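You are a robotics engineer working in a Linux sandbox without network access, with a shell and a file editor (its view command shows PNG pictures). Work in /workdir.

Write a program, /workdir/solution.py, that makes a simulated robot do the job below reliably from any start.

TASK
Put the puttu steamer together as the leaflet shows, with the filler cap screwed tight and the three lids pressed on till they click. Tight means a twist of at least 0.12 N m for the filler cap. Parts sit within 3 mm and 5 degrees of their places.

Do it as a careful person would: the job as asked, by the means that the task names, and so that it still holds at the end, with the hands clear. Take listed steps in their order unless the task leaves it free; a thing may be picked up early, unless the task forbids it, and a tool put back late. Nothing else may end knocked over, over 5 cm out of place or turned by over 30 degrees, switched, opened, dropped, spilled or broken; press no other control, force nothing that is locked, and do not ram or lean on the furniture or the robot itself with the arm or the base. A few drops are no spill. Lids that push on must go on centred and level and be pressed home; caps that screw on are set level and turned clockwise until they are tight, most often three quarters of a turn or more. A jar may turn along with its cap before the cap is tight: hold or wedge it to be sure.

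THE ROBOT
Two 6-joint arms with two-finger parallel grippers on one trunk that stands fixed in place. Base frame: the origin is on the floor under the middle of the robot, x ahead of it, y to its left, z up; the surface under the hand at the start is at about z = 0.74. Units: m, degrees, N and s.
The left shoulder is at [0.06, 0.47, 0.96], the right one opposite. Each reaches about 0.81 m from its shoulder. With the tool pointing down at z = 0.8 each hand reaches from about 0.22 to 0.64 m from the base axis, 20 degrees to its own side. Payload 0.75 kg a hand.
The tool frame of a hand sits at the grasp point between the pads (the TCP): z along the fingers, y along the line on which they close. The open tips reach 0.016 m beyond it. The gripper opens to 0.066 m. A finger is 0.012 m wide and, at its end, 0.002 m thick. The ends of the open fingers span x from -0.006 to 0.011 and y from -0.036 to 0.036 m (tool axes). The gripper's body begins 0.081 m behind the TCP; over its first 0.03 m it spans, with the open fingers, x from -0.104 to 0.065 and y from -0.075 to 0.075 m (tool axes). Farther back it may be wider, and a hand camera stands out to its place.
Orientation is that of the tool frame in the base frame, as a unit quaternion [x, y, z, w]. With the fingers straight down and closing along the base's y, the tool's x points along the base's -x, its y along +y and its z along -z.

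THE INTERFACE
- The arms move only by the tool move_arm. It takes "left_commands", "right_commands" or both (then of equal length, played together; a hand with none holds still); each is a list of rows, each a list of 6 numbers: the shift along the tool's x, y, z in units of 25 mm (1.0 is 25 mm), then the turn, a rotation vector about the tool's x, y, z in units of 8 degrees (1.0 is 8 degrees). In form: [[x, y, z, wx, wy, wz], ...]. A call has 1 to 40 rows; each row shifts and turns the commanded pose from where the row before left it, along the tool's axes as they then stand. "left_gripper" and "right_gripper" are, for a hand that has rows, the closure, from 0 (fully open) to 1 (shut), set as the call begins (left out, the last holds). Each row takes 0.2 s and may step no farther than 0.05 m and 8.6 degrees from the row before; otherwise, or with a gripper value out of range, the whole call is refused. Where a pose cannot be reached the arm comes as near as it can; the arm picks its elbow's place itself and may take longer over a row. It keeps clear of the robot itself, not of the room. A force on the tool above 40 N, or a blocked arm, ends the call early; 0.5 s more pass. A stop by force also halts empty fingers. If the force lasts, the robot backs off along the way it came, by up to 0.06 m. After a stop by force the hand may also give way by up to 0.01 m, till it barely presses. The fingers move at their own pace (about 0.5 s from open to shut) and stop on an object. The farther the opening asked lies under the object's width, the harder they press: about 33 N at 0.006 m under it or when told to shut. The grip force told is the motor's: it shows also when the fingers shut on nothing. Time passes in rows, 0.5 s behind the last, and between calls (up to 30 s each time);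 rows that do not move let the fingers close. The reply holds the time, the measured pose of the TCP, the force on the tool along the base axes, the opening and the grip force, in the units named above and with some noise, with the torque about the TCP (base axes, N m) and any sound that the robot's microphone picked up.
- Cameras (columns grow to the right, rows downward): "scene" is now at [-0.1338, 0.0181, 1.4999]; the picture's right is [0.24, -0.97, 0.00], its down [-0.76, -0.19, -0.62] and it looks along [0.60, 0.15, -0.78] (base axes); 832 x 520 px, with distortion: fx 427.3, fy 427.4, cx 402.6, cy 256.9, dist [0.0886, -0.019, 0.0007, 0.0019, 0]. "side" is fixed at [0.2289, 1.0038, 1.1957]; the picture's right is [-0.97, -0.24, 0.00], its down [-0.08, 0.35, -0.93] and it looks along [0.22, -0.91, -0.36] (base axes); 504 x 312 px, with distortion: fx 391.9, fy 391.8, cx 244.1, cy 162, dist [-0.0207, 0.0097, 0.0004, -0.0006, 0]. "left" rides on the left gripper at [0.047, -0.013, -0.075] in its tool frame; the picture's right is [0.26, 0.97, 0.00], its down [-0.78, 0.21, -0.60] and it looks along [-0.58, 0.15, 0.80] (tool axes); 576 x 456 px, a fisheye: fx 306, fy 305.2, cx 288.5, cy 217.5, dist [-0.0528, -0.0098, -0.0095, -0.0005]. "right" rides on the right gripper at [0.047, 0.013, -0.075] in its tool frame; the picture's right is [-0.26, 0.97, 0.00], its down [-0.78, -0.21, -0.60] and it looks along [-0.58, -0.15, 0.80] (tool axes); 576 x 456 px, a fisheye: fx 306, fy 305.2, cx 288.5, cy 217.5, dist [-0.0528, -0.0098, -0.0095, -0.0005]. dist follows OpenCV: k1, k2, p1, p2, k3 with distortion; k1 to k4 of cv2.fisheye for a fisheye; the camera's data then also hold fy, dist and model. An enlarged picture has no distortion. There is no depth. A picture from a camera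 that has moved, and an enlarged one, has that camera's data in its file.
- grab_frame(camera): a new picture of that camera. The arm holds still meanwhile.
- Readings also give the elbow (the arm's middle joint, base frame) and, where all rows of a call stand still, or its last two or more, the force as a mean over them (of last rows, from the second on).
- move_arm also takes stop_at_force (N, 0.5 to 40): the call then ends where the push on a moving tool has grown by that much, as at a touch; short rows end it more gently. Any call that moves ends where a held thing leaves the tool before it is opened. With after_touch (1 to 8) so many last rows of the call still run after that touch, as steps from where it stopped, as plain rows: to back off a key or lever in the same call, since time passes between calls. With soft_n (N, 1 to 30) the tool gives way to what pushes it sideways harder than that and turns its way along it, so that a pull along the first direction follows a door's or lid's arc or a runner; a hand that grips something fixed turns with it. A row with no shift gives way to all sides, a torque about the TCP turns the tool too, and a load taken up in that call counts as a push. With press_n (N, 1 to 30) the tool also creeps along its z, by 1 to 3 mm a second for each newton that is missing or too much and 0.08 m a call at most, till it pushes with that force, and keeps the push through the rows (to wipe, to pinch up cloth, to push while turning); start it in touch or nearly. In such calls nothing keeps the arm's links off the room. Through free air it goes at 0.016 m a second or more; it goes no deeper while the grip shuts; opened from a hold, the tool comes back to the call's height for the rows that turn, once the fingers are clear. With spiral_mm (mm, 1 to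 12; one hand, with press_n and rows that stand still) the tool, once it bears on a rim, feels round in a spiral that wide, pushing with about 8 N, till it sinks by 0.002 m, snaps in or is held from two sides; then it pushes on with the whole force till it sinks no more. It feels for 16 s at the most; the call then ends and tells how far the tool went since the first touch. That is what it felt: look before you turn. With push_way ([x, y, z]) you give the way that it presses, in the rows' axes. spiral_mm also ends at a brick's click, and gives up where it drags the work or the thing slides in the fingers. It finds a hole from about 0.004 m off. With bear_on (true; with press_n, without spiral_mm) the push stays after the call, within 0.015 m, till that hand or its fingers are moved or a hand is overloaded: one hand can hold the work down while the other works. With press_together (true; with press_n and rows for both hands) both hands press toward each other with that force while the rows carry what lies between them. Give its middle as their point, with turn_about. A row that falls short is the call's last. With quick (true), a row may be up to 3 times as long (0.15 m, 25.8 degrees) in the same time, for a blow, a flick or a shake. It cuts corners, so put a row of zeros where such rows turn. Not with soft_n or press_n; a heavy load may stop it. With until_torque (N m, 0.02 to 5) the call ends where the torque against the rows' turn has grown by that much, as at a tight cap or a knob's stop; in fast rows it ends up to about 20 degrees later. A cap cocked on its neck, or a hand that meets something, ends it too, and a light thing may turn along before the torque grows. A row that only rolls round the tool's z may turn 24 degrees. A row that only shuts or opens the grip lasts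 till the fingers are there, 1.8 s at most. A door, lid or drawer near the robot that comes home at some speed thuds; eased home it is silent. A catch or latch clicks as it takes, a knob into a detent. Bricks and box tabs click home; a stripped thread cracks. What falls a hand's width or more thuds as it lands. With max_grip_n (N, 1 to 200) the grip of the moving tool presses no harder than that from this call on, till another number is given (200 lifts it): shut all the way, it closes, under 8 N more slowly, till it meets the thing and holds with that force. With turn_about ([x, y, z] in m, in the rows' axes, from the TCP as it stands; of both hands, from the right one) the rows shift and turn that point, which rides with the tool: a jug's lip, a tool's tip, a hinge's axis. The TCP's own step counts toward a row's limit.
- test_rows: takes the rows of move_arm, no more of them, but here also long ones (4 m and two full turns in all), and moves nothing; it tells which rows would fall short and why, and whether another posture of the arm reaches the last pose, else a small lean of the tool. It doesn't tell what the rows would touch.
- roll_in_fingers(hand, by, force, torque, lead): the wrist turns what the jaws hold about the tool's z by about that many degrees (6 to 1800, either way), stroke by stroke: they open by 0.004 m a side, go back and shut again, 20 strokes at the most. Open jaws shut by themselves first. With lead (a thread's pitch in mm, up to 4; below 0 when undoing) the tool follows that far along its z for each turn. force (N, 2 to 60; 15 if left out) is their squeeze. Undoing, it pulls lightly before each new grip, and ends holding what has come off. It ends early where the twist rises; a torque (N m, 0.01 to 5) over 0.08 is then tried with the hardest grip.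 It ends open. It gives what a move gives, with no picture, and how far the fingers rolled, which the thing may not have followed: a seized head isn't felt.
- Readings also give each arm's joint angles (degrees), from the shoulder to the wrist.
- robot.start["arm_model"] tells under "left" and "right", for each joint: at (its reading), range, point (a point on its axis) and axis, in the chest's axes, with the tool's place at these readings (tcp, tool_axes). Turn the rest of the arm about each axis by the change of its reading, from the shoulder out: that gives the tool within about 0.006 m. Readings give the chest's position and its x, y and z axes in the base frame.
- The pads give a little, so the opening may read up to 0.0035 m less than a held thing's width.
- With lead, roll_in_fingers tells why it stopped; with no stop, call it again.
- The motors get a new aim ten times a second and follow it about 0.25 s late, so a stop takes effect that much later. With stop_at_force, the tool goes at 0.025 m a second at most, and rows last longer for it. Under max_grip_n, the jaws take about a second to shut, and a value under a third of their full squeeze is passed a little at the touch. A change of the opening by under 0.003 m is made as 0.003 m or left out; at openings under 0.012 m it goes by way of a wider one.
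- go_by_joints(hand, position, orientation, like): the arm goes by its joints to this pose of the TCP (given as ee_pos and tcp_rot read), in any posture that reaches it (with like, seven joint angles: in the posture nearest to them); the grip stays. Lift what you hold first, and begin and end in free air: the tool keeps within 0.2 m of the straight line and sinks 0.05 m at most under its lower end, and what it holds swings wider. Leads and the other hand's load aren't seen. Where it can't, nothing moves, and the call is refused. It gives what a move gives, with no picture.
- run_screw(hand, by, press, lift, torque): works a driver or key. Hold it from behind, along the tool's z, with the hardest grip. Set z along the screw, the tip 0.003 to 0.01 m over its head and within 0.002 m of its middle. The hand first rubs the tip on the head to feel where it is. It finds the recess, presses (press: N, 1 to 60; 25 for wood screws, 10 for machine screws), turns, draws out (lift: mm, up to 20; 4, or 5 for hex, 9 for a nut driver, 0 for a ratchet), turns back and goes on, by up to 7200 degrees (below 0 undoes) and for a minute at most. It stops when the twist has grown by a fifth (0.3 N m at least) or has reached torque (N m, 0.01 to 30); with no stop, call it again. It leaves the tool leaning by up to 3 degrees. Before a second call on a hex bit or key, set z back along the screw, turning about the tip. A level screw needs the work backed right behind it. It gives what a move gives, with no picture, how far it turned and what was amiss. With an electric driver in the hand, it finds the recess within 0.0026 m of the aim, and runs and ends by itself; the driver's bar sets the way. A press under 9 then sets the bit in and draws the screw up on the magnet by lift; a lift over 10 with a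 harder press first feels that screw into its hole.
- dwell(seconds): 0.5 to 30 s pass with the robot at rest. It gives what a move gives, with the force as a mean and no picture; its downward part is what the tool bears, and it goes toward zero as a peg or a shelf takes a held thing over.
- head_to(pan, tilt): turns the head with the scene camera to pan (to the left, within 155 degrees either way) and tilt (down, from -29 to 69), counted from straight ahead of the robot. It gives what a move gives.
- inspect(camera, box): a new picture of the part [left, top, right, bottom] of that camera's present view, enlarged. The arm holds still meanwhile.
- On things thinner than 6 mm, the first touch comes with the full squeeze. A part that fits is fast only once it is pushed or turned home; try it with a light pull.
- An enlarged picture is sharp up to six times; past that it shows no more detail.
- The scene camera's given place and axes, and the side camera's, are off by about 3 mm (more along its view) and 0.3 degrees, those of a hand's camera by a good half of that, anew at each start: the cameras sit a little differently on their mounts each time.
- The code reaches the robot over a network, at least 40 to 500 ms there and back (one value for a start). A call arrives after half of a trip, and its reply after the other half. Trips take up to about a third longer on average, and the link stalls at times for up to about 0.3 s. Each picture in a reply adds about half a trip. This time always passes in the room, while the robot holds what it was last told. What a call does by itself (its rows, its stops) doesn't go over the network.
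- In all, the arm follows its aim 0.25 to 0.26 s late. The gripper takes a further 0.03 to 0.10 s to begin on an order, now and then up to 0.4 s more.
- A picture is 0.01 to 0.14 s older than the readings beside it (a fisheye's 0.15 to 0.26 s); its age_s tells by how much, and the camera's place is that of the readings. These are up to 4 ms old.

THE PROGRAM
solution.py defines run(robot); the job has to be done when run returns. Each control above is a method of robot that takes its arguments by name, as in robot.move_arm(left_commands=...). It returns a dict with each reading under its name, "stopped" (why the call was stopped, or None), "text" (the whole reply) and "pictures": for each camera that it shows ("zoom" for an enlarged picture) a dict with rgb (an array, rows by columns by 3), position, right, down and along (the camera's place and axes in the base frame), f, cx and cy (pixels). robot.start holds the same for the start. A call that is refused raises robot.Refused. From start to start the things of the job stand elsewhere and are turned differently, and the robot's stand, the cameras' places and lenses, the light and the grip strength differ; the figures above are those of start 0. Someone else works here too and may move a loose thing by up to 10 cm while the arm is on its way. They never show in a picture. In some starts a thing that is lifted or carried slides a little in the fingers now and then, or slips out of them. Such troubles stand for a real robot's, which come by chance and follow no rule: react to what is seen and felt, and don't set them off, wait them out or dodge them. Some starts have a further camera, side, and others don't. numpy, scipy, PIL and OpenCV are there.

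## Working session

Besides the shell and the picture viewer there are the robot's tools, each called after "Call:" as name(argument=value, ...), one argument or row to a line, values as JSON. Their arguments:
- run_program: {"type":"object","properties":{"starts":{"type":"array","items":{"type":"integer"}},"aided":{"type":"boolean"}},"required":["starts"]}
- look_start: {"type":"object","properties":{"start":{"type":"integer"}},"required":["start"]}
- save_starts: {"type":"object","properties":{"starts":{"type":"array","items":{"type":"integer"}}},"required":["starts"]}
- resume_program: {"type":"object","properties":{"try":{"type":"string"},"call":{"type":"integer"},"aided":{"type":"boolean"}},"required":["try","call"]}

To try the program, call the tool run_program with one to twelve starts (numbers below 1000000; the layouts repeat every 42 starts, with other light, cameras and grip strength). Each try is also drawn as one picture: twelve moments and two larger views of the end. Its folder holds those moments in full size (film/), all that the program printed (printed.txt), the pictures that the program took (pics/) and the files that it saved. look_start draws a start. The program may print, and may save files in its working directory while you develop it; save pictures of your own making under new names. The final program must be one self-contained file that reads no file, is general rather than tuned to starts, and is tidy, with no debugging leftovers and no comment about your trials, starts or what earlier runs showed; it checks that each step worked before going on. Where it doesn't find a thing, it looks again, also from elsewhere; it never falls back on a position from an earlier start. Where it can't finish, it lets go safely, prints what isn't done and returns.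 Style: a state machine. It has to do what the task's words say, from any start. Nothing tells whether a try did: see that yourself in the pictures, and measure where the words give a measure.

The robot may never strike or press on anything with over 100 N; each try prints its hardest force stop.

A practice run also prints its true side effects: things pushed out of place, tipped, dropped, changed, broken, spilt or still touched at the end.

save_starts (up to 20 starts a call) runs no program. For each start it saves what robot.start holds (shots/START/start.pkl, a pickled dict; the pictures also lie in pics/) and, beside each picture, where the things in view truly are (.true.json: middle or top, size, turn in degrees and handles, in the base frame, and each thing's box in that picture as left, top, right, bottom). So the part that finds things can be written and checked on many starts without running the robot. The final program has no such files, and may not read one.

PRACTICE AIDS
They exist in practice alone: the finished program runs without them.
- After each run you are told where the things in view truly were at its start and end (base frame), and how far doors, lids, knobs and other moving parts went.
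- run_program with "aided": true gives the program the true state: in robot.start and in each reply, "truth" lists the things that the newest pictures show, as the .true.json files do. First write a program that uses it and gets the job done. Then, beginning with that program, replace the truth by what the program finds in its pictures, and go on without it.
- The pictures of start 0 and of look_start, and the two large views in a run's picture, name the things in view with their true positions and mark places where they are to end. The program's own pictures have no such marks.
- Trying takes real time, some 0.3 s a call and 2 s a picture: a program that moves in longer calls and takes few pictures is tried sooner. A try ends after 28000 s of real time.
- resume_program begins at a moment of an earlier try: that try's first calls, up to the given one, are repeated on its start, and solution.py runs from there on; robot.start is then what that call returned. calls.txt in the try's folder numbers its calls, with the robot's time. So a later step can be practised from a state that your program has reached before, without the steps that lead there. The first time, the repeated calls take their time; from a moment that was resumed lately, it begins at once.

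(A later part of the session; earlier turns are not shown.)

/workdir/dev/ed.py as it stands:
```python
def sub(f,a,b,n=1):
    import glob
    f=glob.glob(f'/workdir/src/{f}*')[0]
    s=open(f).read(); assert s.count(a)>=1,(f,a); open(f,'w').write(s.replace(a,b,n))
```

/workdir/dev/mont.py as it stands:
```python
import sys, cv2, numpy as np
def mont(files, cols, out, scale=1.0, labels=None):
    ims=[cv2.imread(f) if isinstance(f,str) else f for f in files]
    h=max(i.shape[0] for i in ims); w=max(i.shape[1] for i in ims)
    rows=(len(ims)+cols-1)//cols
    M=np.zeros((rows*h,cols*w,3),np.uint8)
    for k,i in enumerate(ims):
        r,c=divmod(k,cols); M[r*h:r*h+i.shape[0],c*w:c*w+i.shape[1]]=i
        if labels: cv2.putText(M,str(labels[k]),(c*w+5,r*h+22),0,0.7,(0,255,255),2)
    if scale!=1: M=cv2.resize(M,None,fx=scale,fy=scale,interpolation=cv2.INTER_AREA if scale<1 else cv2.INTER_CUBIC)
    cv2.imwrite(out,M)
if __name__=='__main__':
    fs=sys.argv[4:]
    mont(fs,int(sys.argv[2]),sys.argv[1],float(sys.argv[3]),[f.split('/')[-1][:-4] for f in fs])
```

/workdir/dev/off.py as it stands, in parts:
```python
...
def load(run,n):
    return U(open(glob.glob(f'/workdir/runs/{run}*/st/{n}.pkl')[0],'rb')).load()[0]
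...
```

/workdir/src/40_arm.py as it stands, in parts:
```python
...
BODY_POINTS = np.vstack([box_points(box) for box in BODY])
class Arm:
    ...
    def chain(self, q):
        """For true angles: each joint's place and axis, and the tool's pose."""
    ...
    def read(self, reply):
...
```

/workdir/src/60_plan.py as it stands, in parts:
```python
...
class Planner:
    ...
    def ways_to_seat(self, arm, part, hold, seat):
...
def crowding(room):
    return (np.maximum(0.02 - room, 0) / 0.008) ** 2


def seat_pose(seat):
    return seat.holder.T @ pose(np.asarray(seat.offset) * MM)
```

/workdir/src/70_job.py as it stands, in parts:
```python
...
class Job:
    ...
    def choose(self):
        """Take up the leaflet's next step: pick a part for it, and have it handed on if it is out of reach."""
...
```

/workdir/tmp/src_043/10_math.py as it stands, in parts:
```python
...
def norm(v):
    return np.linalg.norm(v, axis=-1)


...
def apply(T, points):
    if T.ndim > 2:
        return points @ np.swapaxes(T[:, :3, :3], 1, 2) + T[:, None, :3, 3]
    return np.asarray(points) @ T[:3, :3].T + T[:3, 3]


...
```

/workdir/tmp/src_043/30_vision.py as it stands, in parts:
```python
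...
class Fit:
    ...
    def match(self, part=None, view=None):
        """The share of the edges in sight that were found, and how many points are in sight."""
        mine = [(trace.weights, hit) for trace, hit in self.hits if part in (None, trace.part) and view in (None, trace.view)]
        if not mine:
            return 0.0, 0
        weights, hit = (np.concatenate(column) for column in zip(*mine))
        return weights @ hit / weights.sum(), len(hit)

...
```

View /workdir/tmp/m.png

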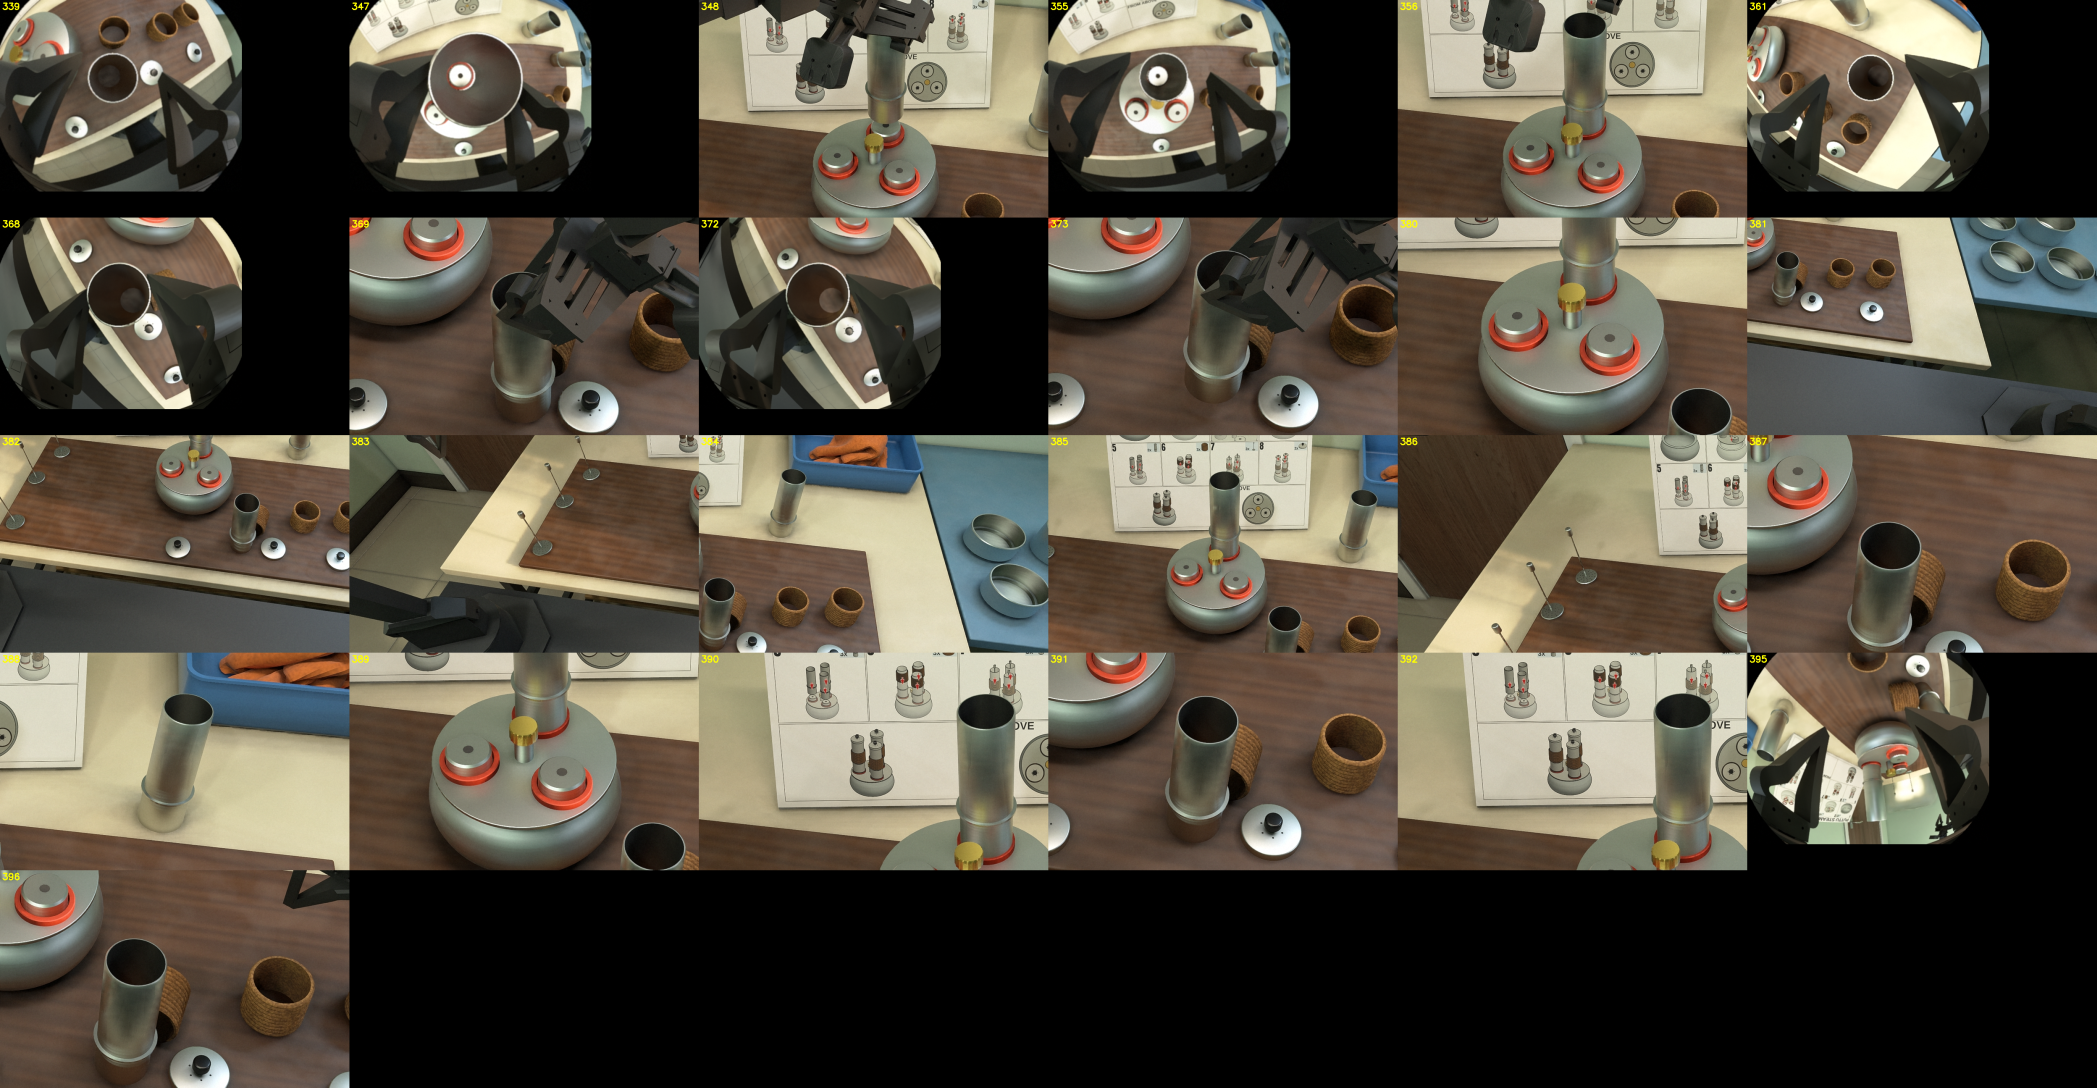

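```bash
cd /workdir; cat > tmp/t4.py <<'EOF'
exec(open('/workdir/dev/off.py').read())
import re
job=load('042_start135',347); sc=job.scene
for a in sc.arms: sc.belief.x[a.slot]=0
rows=[]
for f in sorted(glob.glob('/workdir/runs/0[34]*/log.txt')):
    arm=None; st=None
    for l in open(f):
        m=re.match(r'\s*(\d+)\s+[\d.]+ state (\w+) \[(.*?)\] (\w+)',l)
        if m: st,arm,step=m[2],m[4],m[3]; continue
        if ' followed ' in l and st in('lower','grasp') and arm in('left','right'):
            v=[np.array(x.split(),float) for x in re.findall(r'\[(.*?)\]',l)]
            if len(v)<2: continue
            a=getattr(sc,arm); q=np.radians(v[0]); got=np.radians(v[0]-v[1])
            P,_,T=a.chain(q); P2,_,T2=a.chain(got)
            if T[2,3]>.9: continue
            body=apply(T2,BODY_POINTS)
            rows.append((f.split('/')[-2],l.split()[0],st,arm,step[2:7],(T2[2,3]-T[2,3])*1000,T2[:3,3],P2[3],P2[2],body[:,0].min(),body[:,2].min(),body[np.argmin(body[:,0]+body[:,2])]))
np.set_printoptions(precision=3,suppress=True)
print(len(rows))
for r in sorted(rows,key=lambda r:r[7][0])[:45]:
    print(r[0][-8:],r[1],r[2],r[3],r[4],'short %5.1f'%r[5],'tcp',r[6],'wrist',r[7],'minx %.3f minz %.3f'%(r[9],r[10]))
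print('---')
for r in sorted(rows,key=lambda r:-r[5])[:14]:
    print(r[0][-8:],r[1],r[2],r[3],r[4],'short %5.1f'%r[5],'tcp',r[6],'wrist',r[7],'minx %.3f minz %.3f'%(r[9],r[10]))
EOF
time python3 tmp/t4.py
```

```text
2747
4_start1 304 lower right tube' short   3.6 tcp [0.335 0.088 0.862] wrist [0.183 0.082 0.991] minx 0.146 minz 0.857
_start98 211 lower right tube' short   2.0 tcp [0.333 0.068 0.883] wrist [0.193 0.075 1.025] minx 0.156 minz 0.868
start135 375 lower right sleev short  18.3 tcp [0.306 0.005 0.797] wrist [ 0.214 -0.004  0.974] minx 0.146 minz 0.820
start135 364 lower right sleev short  20.9 tcp [0.312 0.012 0.799] wrist [0.216 0.029 0.973] minx 0.150 minz 0.820
start131 422 lower right sleev short  19.4 tcp [0.318 0.088 0.799] wrist [0.217 0.079 0.971] minx 0.156 minz 0.817
_start47 139 lower right tube' short   2.0 tcp [ 0.392 -0.01   0.829] wrist [0.218 0.049 0.906] minx 0.176 minz 0.765
_start97 221 lower right tube' short   3.0 tcp [0.376 0.073 0.896] wrist [0.219 0.067 1.019] minx 0.184 minz 0.887
_start47 187 lower right tube' short   2.2 tcp [ 0.345 -0.161  0.827] wrist [ 0.224 -0.024  0.906] minx 0.168 minz 0.764
start131 363 lower right sleev short  17.4 tcp [0.315 0.093 0.797] wrist [0.224 0.041 0.966] minx 0.161 minz 0.812
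start135 383 lower right sleev short  15.9 tcp [0.314 0.019 0.795] wrist [ 0.226 -0.038  0.965] minx 0.160 minz 0.811
start126 434 grasp left lid', short   0.7 tcp [0.277 0.011 0.811] wrist [0.228 0.066 0.996] minx 0.165 minz 0.848
start126 432 grasp left lid', short  -0.7 tcp [0.277 0.009 0.779] wrist [0.229 0.064 0.965] minx 0.166 minz 0.817
start135 353 lower right sleev short  11.3 tcp [0.315 0.021 0.789] wrist [0.229 0.066 0.963] minx 0.161 minz 0.810
_start89 401 lower right sleev short   4.1 tcp [0.325 0.095 0.796] wrist [0.232 0.041 0.964] minx 0.171 minz 0.809
_start89 445 lower right sleev short   3.2 tcp [0.325 0.094 0.791] wrist [0.233 0.04  0.959] minx 0.171 minz 0.804
start127 335 lower right sleev short   2.9 tcp [0.319 0.128 0.777] wrist [0.239 0.067 0.95 ] minx 0.175 minz 0.796
_start75 353 grasp left sleev short   0.8 tcp [ 0.309 -0.047  0.819] wrist [0.24  0.027 0.991] minx 0.177 minz 0.836
start125 523 grasp right tube' short  -0.9 tcp [ 0.285 -0.02   0.807] wrist [ 0.24  -0.071  0.995] minx 0.173 minz 0.849
_start75 407 grasp left sleev short   0.2 tcp [ 0.322 -0.033  0.82 ] wrist [0.24  0.031 0.99 ] minx 0.179 minz 0.835
start125 521 grasp right tube' short   0.3 tcp [ 0.284 -0.02   0.778] wrist [ 0.24  -0.071  0.966] minx 0.172 minz 0.820
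_start75 351 grasp left sleev short  -0.3 tcp [ 0.31  -0.047  0.788] wrist [0.241 0.027 0.96 ] minx 0.178 minz 0.806
start125 528 lower right tube' short   1.5 tcp [ 0.284 -0.019  0.778] wrist [ 0.241 -0.067  0.967] minx 0.173 minz 0.822
_start75 399 grasp left sleev short  -1.2 tcp [ 0.322 -0.032  0.788] wrist [0.241 0.031 0.96 ] minx 0.180 minz 0.805
_start85 346 lower right sleev short   3.3 tcp [0.332 0.113 0.787] wrist [0.242 0.066 0.959] minx 0.177 minz 0.805
_start75 441 grasp left sleev short   0.0 tcp [ 0.323 -0.031  0.789] wrist [0.243 0.032 0.961] minx 0.181 minz 0.806
_start75 393 lower right sleev short   2.0 tcp [ 0.328 -0.031  0.788] wrist [0.243 0.02  0.961] minx 0.175 minz 0.808
_start99 509 grasp left lid', short   0.1 tcp [ 0.309 -0.187  0.783] wrist [ 0.244 -0.071  0.932] minx 0.182 minz 0.775
_start75 444 grasp left sleev short  -0.4 tcp [ 0.326 -0.031  0.819] wrist [0.244 0.032 0.99 ] minx 0.183 minz 0.835
start125 272 grasp left tube' short   0.7 tcp [ 0.307 -0.112  0.874] wrist [ 0.245 -0.038  1.05 ] minx 0.176 minz 0.896
_start99 512 grasp left lid', short  -1.2 tcp [ 0.31  -0.184  0.811] wrist [ 0.246 -0.069  0.961] minx 0.184 minz 0.804
_start75 595 grasp left lid', short   2.2 tcp [ 0.315 -0.078  0.808] wrist [0.246 0.002 0.978] minx 0.183 minz 0.823
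start125 253 grasp left tube' short  -0.1 tcp [ 0.309 -0.112  0.873] wrist [ 0.246 -0.039  1.048] minx 0.178 minz 0.895
start131 370 lower right sleev short   4.7 tcp [0.313 0.09  0.783] wrist [0.246 0.013 0.955] minx 0.184 minz 0.801
start125 514 lower right tube' short   3.0 tcp [ 0.287 -0.013  0.779] wrist [0.247 0.046 0.966] minx 0.181 minz 0.819
start125 509 grasp right tube' short   1.2 tcp [ 0.286 -0.011  0.81 ] wrist [0.248 0.05  0.996] minx 0.181 minz 0.849
start125 507 grasp right tube' short  -0.3 tcp [ 0.286 -0.012  0.778] wrist [0.248 0.05  0.964] minx 0.181 minz 0.817
_start75 585 grasp left lid', short  -0.3 tcp [ 0.316 -0.075  0.777] wrist [ 0.249 -0.     0.949] minx 0.187 minz 0.795
_start74 428 lower right sleev short   4.0 tcp [0.34  0.052 0.786] wrist [0.25  0.077 0.963] minx 0.181 minz 0.810
start131 246 lower right tube' short   3.0 tcp [0.317 0.094 0.878] wrist [0.25  0.016 1.049] minx 0.188 minz 0.895
start102 563 grasp left lid', short  -0.9 tcp [0.301 0.133 0.806] wrist [0.251 0.105 0.998] minx 0.166 minz 0.856
start102 561 grasp left lid', short   0.3 tcp [0.301 0.133 0.777] wrist [0.251 0.105 0.969] minx 0.166 minz 0.827
_start74 372 lower right sleev short   3.9 tcp [0.34  0.051 0.79 ] wrist [0.251 0.057 0.969] minx 0.181 minz 0.817
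_start93 287 lower right tube' short   1.9 tcp [0.313 0.017 0.883] wrist [ 0.251 -0.062  1.055] minx 0.188 minz 0.902
_start84 266 lower right tube' short   2.3 tcp [ 0.316 -0.058  0.885] wrist [ 0.252 -0.137  1.057] minx 0.189 minz 0.903
start107 262 lower right tube' short   3.4 tcp [ 0.379 -0.006  0.877] wrist [0.252 0.049 1.021] minx 0.201 minz 0.864
---
_start50 96 grasp left tube' short 121.6 tcp [0.581 0.055 0.9  ] wrist [0.404 0.118 0.967] minx 0.371 minz 0.848
4_start1 111 grasp right tube' short 116.7 tcp [ 0.386 -0.376  0.895] wrist [ 0.371 -0.396  1.093] minx 0.304 minz 0.957
start135 364 lower right sleev short  20.9 tcp [0.312 0.012 0.799] wrist [0.216 0.029 0.973] minx 0.150 minz 0.820
start131 422 lower right sleev short  19.4 tcp [0.318 0.088 0.799] wrist [0.217 0.079 0.971] minx 0.156 minz 0.817
start135 375 lower right sleev short  18.3 tcp [0.306 0.005 0.797] wrist [ 0.214 -0.004  0.974] minx 0.146 minz 0.820
start131 363 lower right sleev short  17.4 tcp [0.315 0.093 0.797] wrist [0.224 0.041 0.966] minx 0.161 minz 0.812
start135 383 lower right sleev short  15.9 tcp [0.314 0.019 0.795] wrist [ 0.226 -0.038  0.965] minx 0.160 minz 0.811
_start53 189 grasp right tube' short  15.6 tcp [ 0.587 -0.107  0.781] wrist [ 0.572 -0.205  0.954] minx 0.495 minz 0.799
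_start74 378 grasp left sleev short  14.0 tcp [0.347 0.041 0.803] wrist [0.273 0.069 0.987] minx 0.195 minz 0.838
_start53 136 grasp right tube' short  13.2 tcp [ 0.591 -0.101  0.781] wrist [ 0.561 -0.222  0.937] minx 0.492 minz 0.778
start135 353 lower right sleev short  11.3 tcp [0.315 0.021 0.789] wrist [0.229 0.066 0.963] minx 0.161 minz 0.810
9_start1 516 grasp left sieve short   7.6 tcp [0.398 0.343 0.773] wrist [0.472 0.323 0.957] minx 0.354 minz 0.816
start133 376 grasp left sleev short   7.0 tcp [ 0.473 -0.101  0.797] wrist [0.432 0.023 0.947] minx 0.368 minz 0.790
_start57 63 grasp left tube' short   6.9 tcp [0.58  0.007 0.897] wrist [0.469 0.071 1.05 ] minx 0.413 minz 0.893
real	0m0.981s
user	0m1.031s
sys	0m0.086s
```

```bash
cd /workdir; python3 - <<'EOF'
s=open('tmp/t4.py').read().split("np.set_printoptions")[0].replace("body[np.argmin(body[:,0]+body[:,2])]))","body,apply(T,BODY_POINTS)))")
s+='''
np.set_printoptions(precision=3,suppress=True)
rows=[r for r in rows if r[9]<.23]
bad=[r for r in rows if r[5]>10 and r[3]=='right' and r[4]=='sleev' and r[2]=='lower']
good=[r for r in rows if r[5]<5]
def d(b,X,Z): return np.hypot(np.maximum(b[:,0]-X,0),np.maximum(b[:,2]-Z,0)).min()
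out=[]
for X in np.arange(.08,.2,.005):
  for Z in np.arange(.70,.9,.005):
    B=np.array([d(r[11],X,Z) for r in bad]); G=np.array([d(r[11],X,Z) for r in good])
    out.append((G.min()-B.max(),X,Z,B,np.sort(G)[[0,1,2,3,5,10,20,40]]))
print(len(rows),len(good))
for o in sorted(out,key=lambda o:-o[0])[:12]: print('%.4f %.3f %.3f'%o[:3],o[3],o[4])
for r in bad:
    b=r[11]; k=np.argmin(b[:,0]); k2=np.argmin(b[:,2]); print(b[k],BODY_POINTS[k],b[k2],BODY_POINTS[k2])
'''
open('tmp/t5.py','w').write(s)
EOF
time python3 tmp/t5.py
```

```text
551 540
0.0085 0.140 0.855 [0.022 0.02  0.021 0.017 0.013 0.021] [0.03  0.031 0.031 0.032 0.035 0.038 0.045 0.053]
0.0084 0.135 0.855 [0.027 0.025 0.026 0.021 0.017 0.026] [0.035 0.036 0.036 0.036 0.04  0.043 0.05  0.058]
0.0083 0.145 0.855 [0.017 0.017 0.017 0.012 0.008 0.016] [0.025 0.026 0.026 0.027 0.03  0.034 0.04  0.049]
0.0083 0.150 0.860 [0.011 0.01  0.011 0.007 0.002 0.01 ] [0.019 0.021 0.021 0.021 0.025 0.027 0.035 0.043]
0.0082 0.120 0.850 [0.042 0.04  0.042 0.036 0.033 0.042] [0.051 0.051 0.051 0.052 0.055 0.058 0.065 0.074]
0.0082 0.115 0.850 [0.047 0.045 0.047 0.04  0.037 0.046] [0.055 0.056 0.056 0.057 0.06  0.063 0.07  0.078]
0.0081 0.100 0.845 [0.063 0.061 0.063 0.056 0.052 0.062] [0.071 0.071 0.072 0.073 0.076 0.079 0.086 0.094]
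0.0081 0.155 0.860 [0.006 0.007 0.006 0.002 0.    0.005] [0.015 0.016 0.016 0.016 0.02  0.023 0.03  0.039]
0.0081 0.125 0.850 [0.038 0.036 0.037 0.032 0.028 0.037] [0.046 0.046 0.046 0.048 0.05  0.053 0.06  0.069]
0.0081 0.080 0.840 [0.084 0.081 0.083 0.076 0.072 0.083] [0.092 0.092 0.092 0.093 0.096 0.099 0.106 0.115]
0.0081 0.095 0.845 [0.068 0.065 0.067 0.061 0.057 0.067] [0.076 0.076 0.077 0.078 0.081 0.084 0.091 0.099]
0.0081 0.130 0.855 [0.032 0.029 0.031 0.025 0.022 0.031] [0.04  0.041 0.041 0.041 0.045 0.048 0.055 0.063]
[0.161 0.033 0.86 ] [-0.104 -0.03  -0.14 ] [0.187 0.048 0.812] [-0.104 -0.03  -0.083]
[0.156 0.107 0.867] [-0.104 -0.03  -0.14 ] [0.189 0.05  0.817] [-0.104  0.03  -0.083]
[0.161 0.07  0.86 ] [-0.104  0.03  -0.14 ] [0.185 0.057 0.81 ] [-0.104  0.03  -0.083]
[0.15 0.01 0.87] [-0.104  0.03  -0.14 ] [0.188 0.064 0.82 ] [-0.104 -0.03  -0.083]
[ 0.146 -0.001  0.87 ] [-0.104 -0.03  -0.14 ] [0.172 0.001 0.82 ] [-0.104 -0.03  -0.083]
[ 0.16  -0.041  0.861] [-0.104 -0.03  -0.14 ] [ 0.216 -0.076  0.811] [-0.104  0.03  -0.083]
real	0m6.716s
user	0m6.824s
sys	0m0.076s
```

```bash
cd /workdir; cat > tmp/e4.py <<'EOF'
import sys; sys.path.insert(0,'dev')
from ed import sub
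sub('60','''HOVER = 0.03
''','''HOVER = 0.03
STAND = np.array([0.14, 0.855])  # x and z of the front edge of the robot's stand, which an arm won't come close to
''')
sub('60','''        for failed in self.failed:
''','''        from_stand = norm(np.maximum(apply(arm.chain(q[:, 0])[2], BODY_POINTS)[..., ::2] - STAND, 0)).min(1)
        costs += np.where(from_stand > 0.026, crowding(from_stand - 0.02), np.inf)
        for failed in self.failed:
''')
EOF
python3 tmp/e4.py; cat > tmp/t6.py <<'EOF'
exec(open('/workdir/dev/off.py').read())
import re
for run,calls in (('042_start135',(347,)),('042_start131',(357,416))):
    log=open(glob.glob(f'/workdir/runs/{run}/log.txt')[0]).read()
    ch=[int(m) for m in re.findall(r'(?m)^\s*(\d+)\s+[\d.]+ state choose',log)]
    for c in calls:
        n=max(k for k in ch if k<c)
        job=load(run,n); job.planner.failed=[]; t0=time.time(); print(run,n,job.choose().__name__,job.arm.name,seat_pose(job.seat)[:3,3],'%.1fs'%(time.time()-t0))
        w=job.planner.ways_to_seat(job.arm,job.part,job.way.hold,job.seat)
        print('  ',[(round(float(x.cost),1),round(float(norm(np.maximum(apply(job.arm.chain(x.q[0])[2],BODY_POINTS)[:,::2]-STAND,0)).min()),3)) for x in w])
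EOF
python3 tmp/t6.py; (python3 dev/mock.py 0 12 18 23 > tmp/a.txt 2>&1 &  python3 dev/mock.py 0 5 9 33 > tmp/b.txt 2>&1; wait); cat tmp/a.txt tmp/b.txt | cut -c1-200
```

```text
plans [(3.5, 'right', array([ 0.43, -0.22,  0.75]), 30)]
042_start135 339 approach right [0.32 0.02 0.75] 1.3s
   [(0.6, 0.149), (0.7, 0.146), (0.8, 0.141), (0.9, 0.13), (1.0, 0.121), (1.0, 0.103), (1.1, 0.113)]
plans [(5.5, 'right', array([ 0.45, -0.15,  0.75]), 30)]
042_start131 348 approach right [0.32 0.09 0.75] 4.3s
   [(0.2, 0.087), (0.3, 0.05), (0.4, 0.098), (0.7, 0.074), (0.9, 0.102), (1.2, 0.033)]
plans [(3.8, 'right', array([ 0.46, -0.24,  0.75]), 30)]
042_start131 400 approach right [0.32 0.09 0.75] 1.0s
   [(0.2, 0.087), (0.3, 0.05), (0.4, 0.098), (0.7, 0.074), (0.9, 0.103), (1.2, 0.033)]
12 184 states {} 0 troubles: The steamer is put together. cpu 33s sim 723s 
18 191 states {} 0 troubles: The steamer is put together. cpu 35s sim 747s 
23 184 states {} 0 troubles: The steamer is put together. cpu 34s sim 725s 
5 213 states {} 0 troubles: The steamer is put together. cpu 58s sim 865s 
9 198 states {} 0 troubles: The steamer is put together. cpu 41s sim 774s 
33 214 states {} 0 troubles: The steamer is put together. cpu 70s sim 894s 
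```

```bash
cd /workdir; python3 dev/final.py; python3 dev/lint.py; cp solution.py tmp/final_044.py; mkdir -p tmp/src_044; cp src/* tmp/src_044; diff tmp/final_043.py solution.py
```

```text
2119 lines
unused attr remedy 25
undefined set()
longest [131, 132, 132, 133, 134, 134, 135, 135]
1156a1157
> STAND = np.array([0.14, 0.855])  # x and z of the front edge of the robot's stand, which an arm won't come close to
1256a1258,1259
>         from_stand = norm(np.maximum(apply(arm.chain(q[:, 0])[2], BODY_POINTS)[..., ::2] - STAND, 0)).min(1)
>         costs += np.where(from_stand > 0.026, crowding(from_stand - 0.02), np.inf)
```

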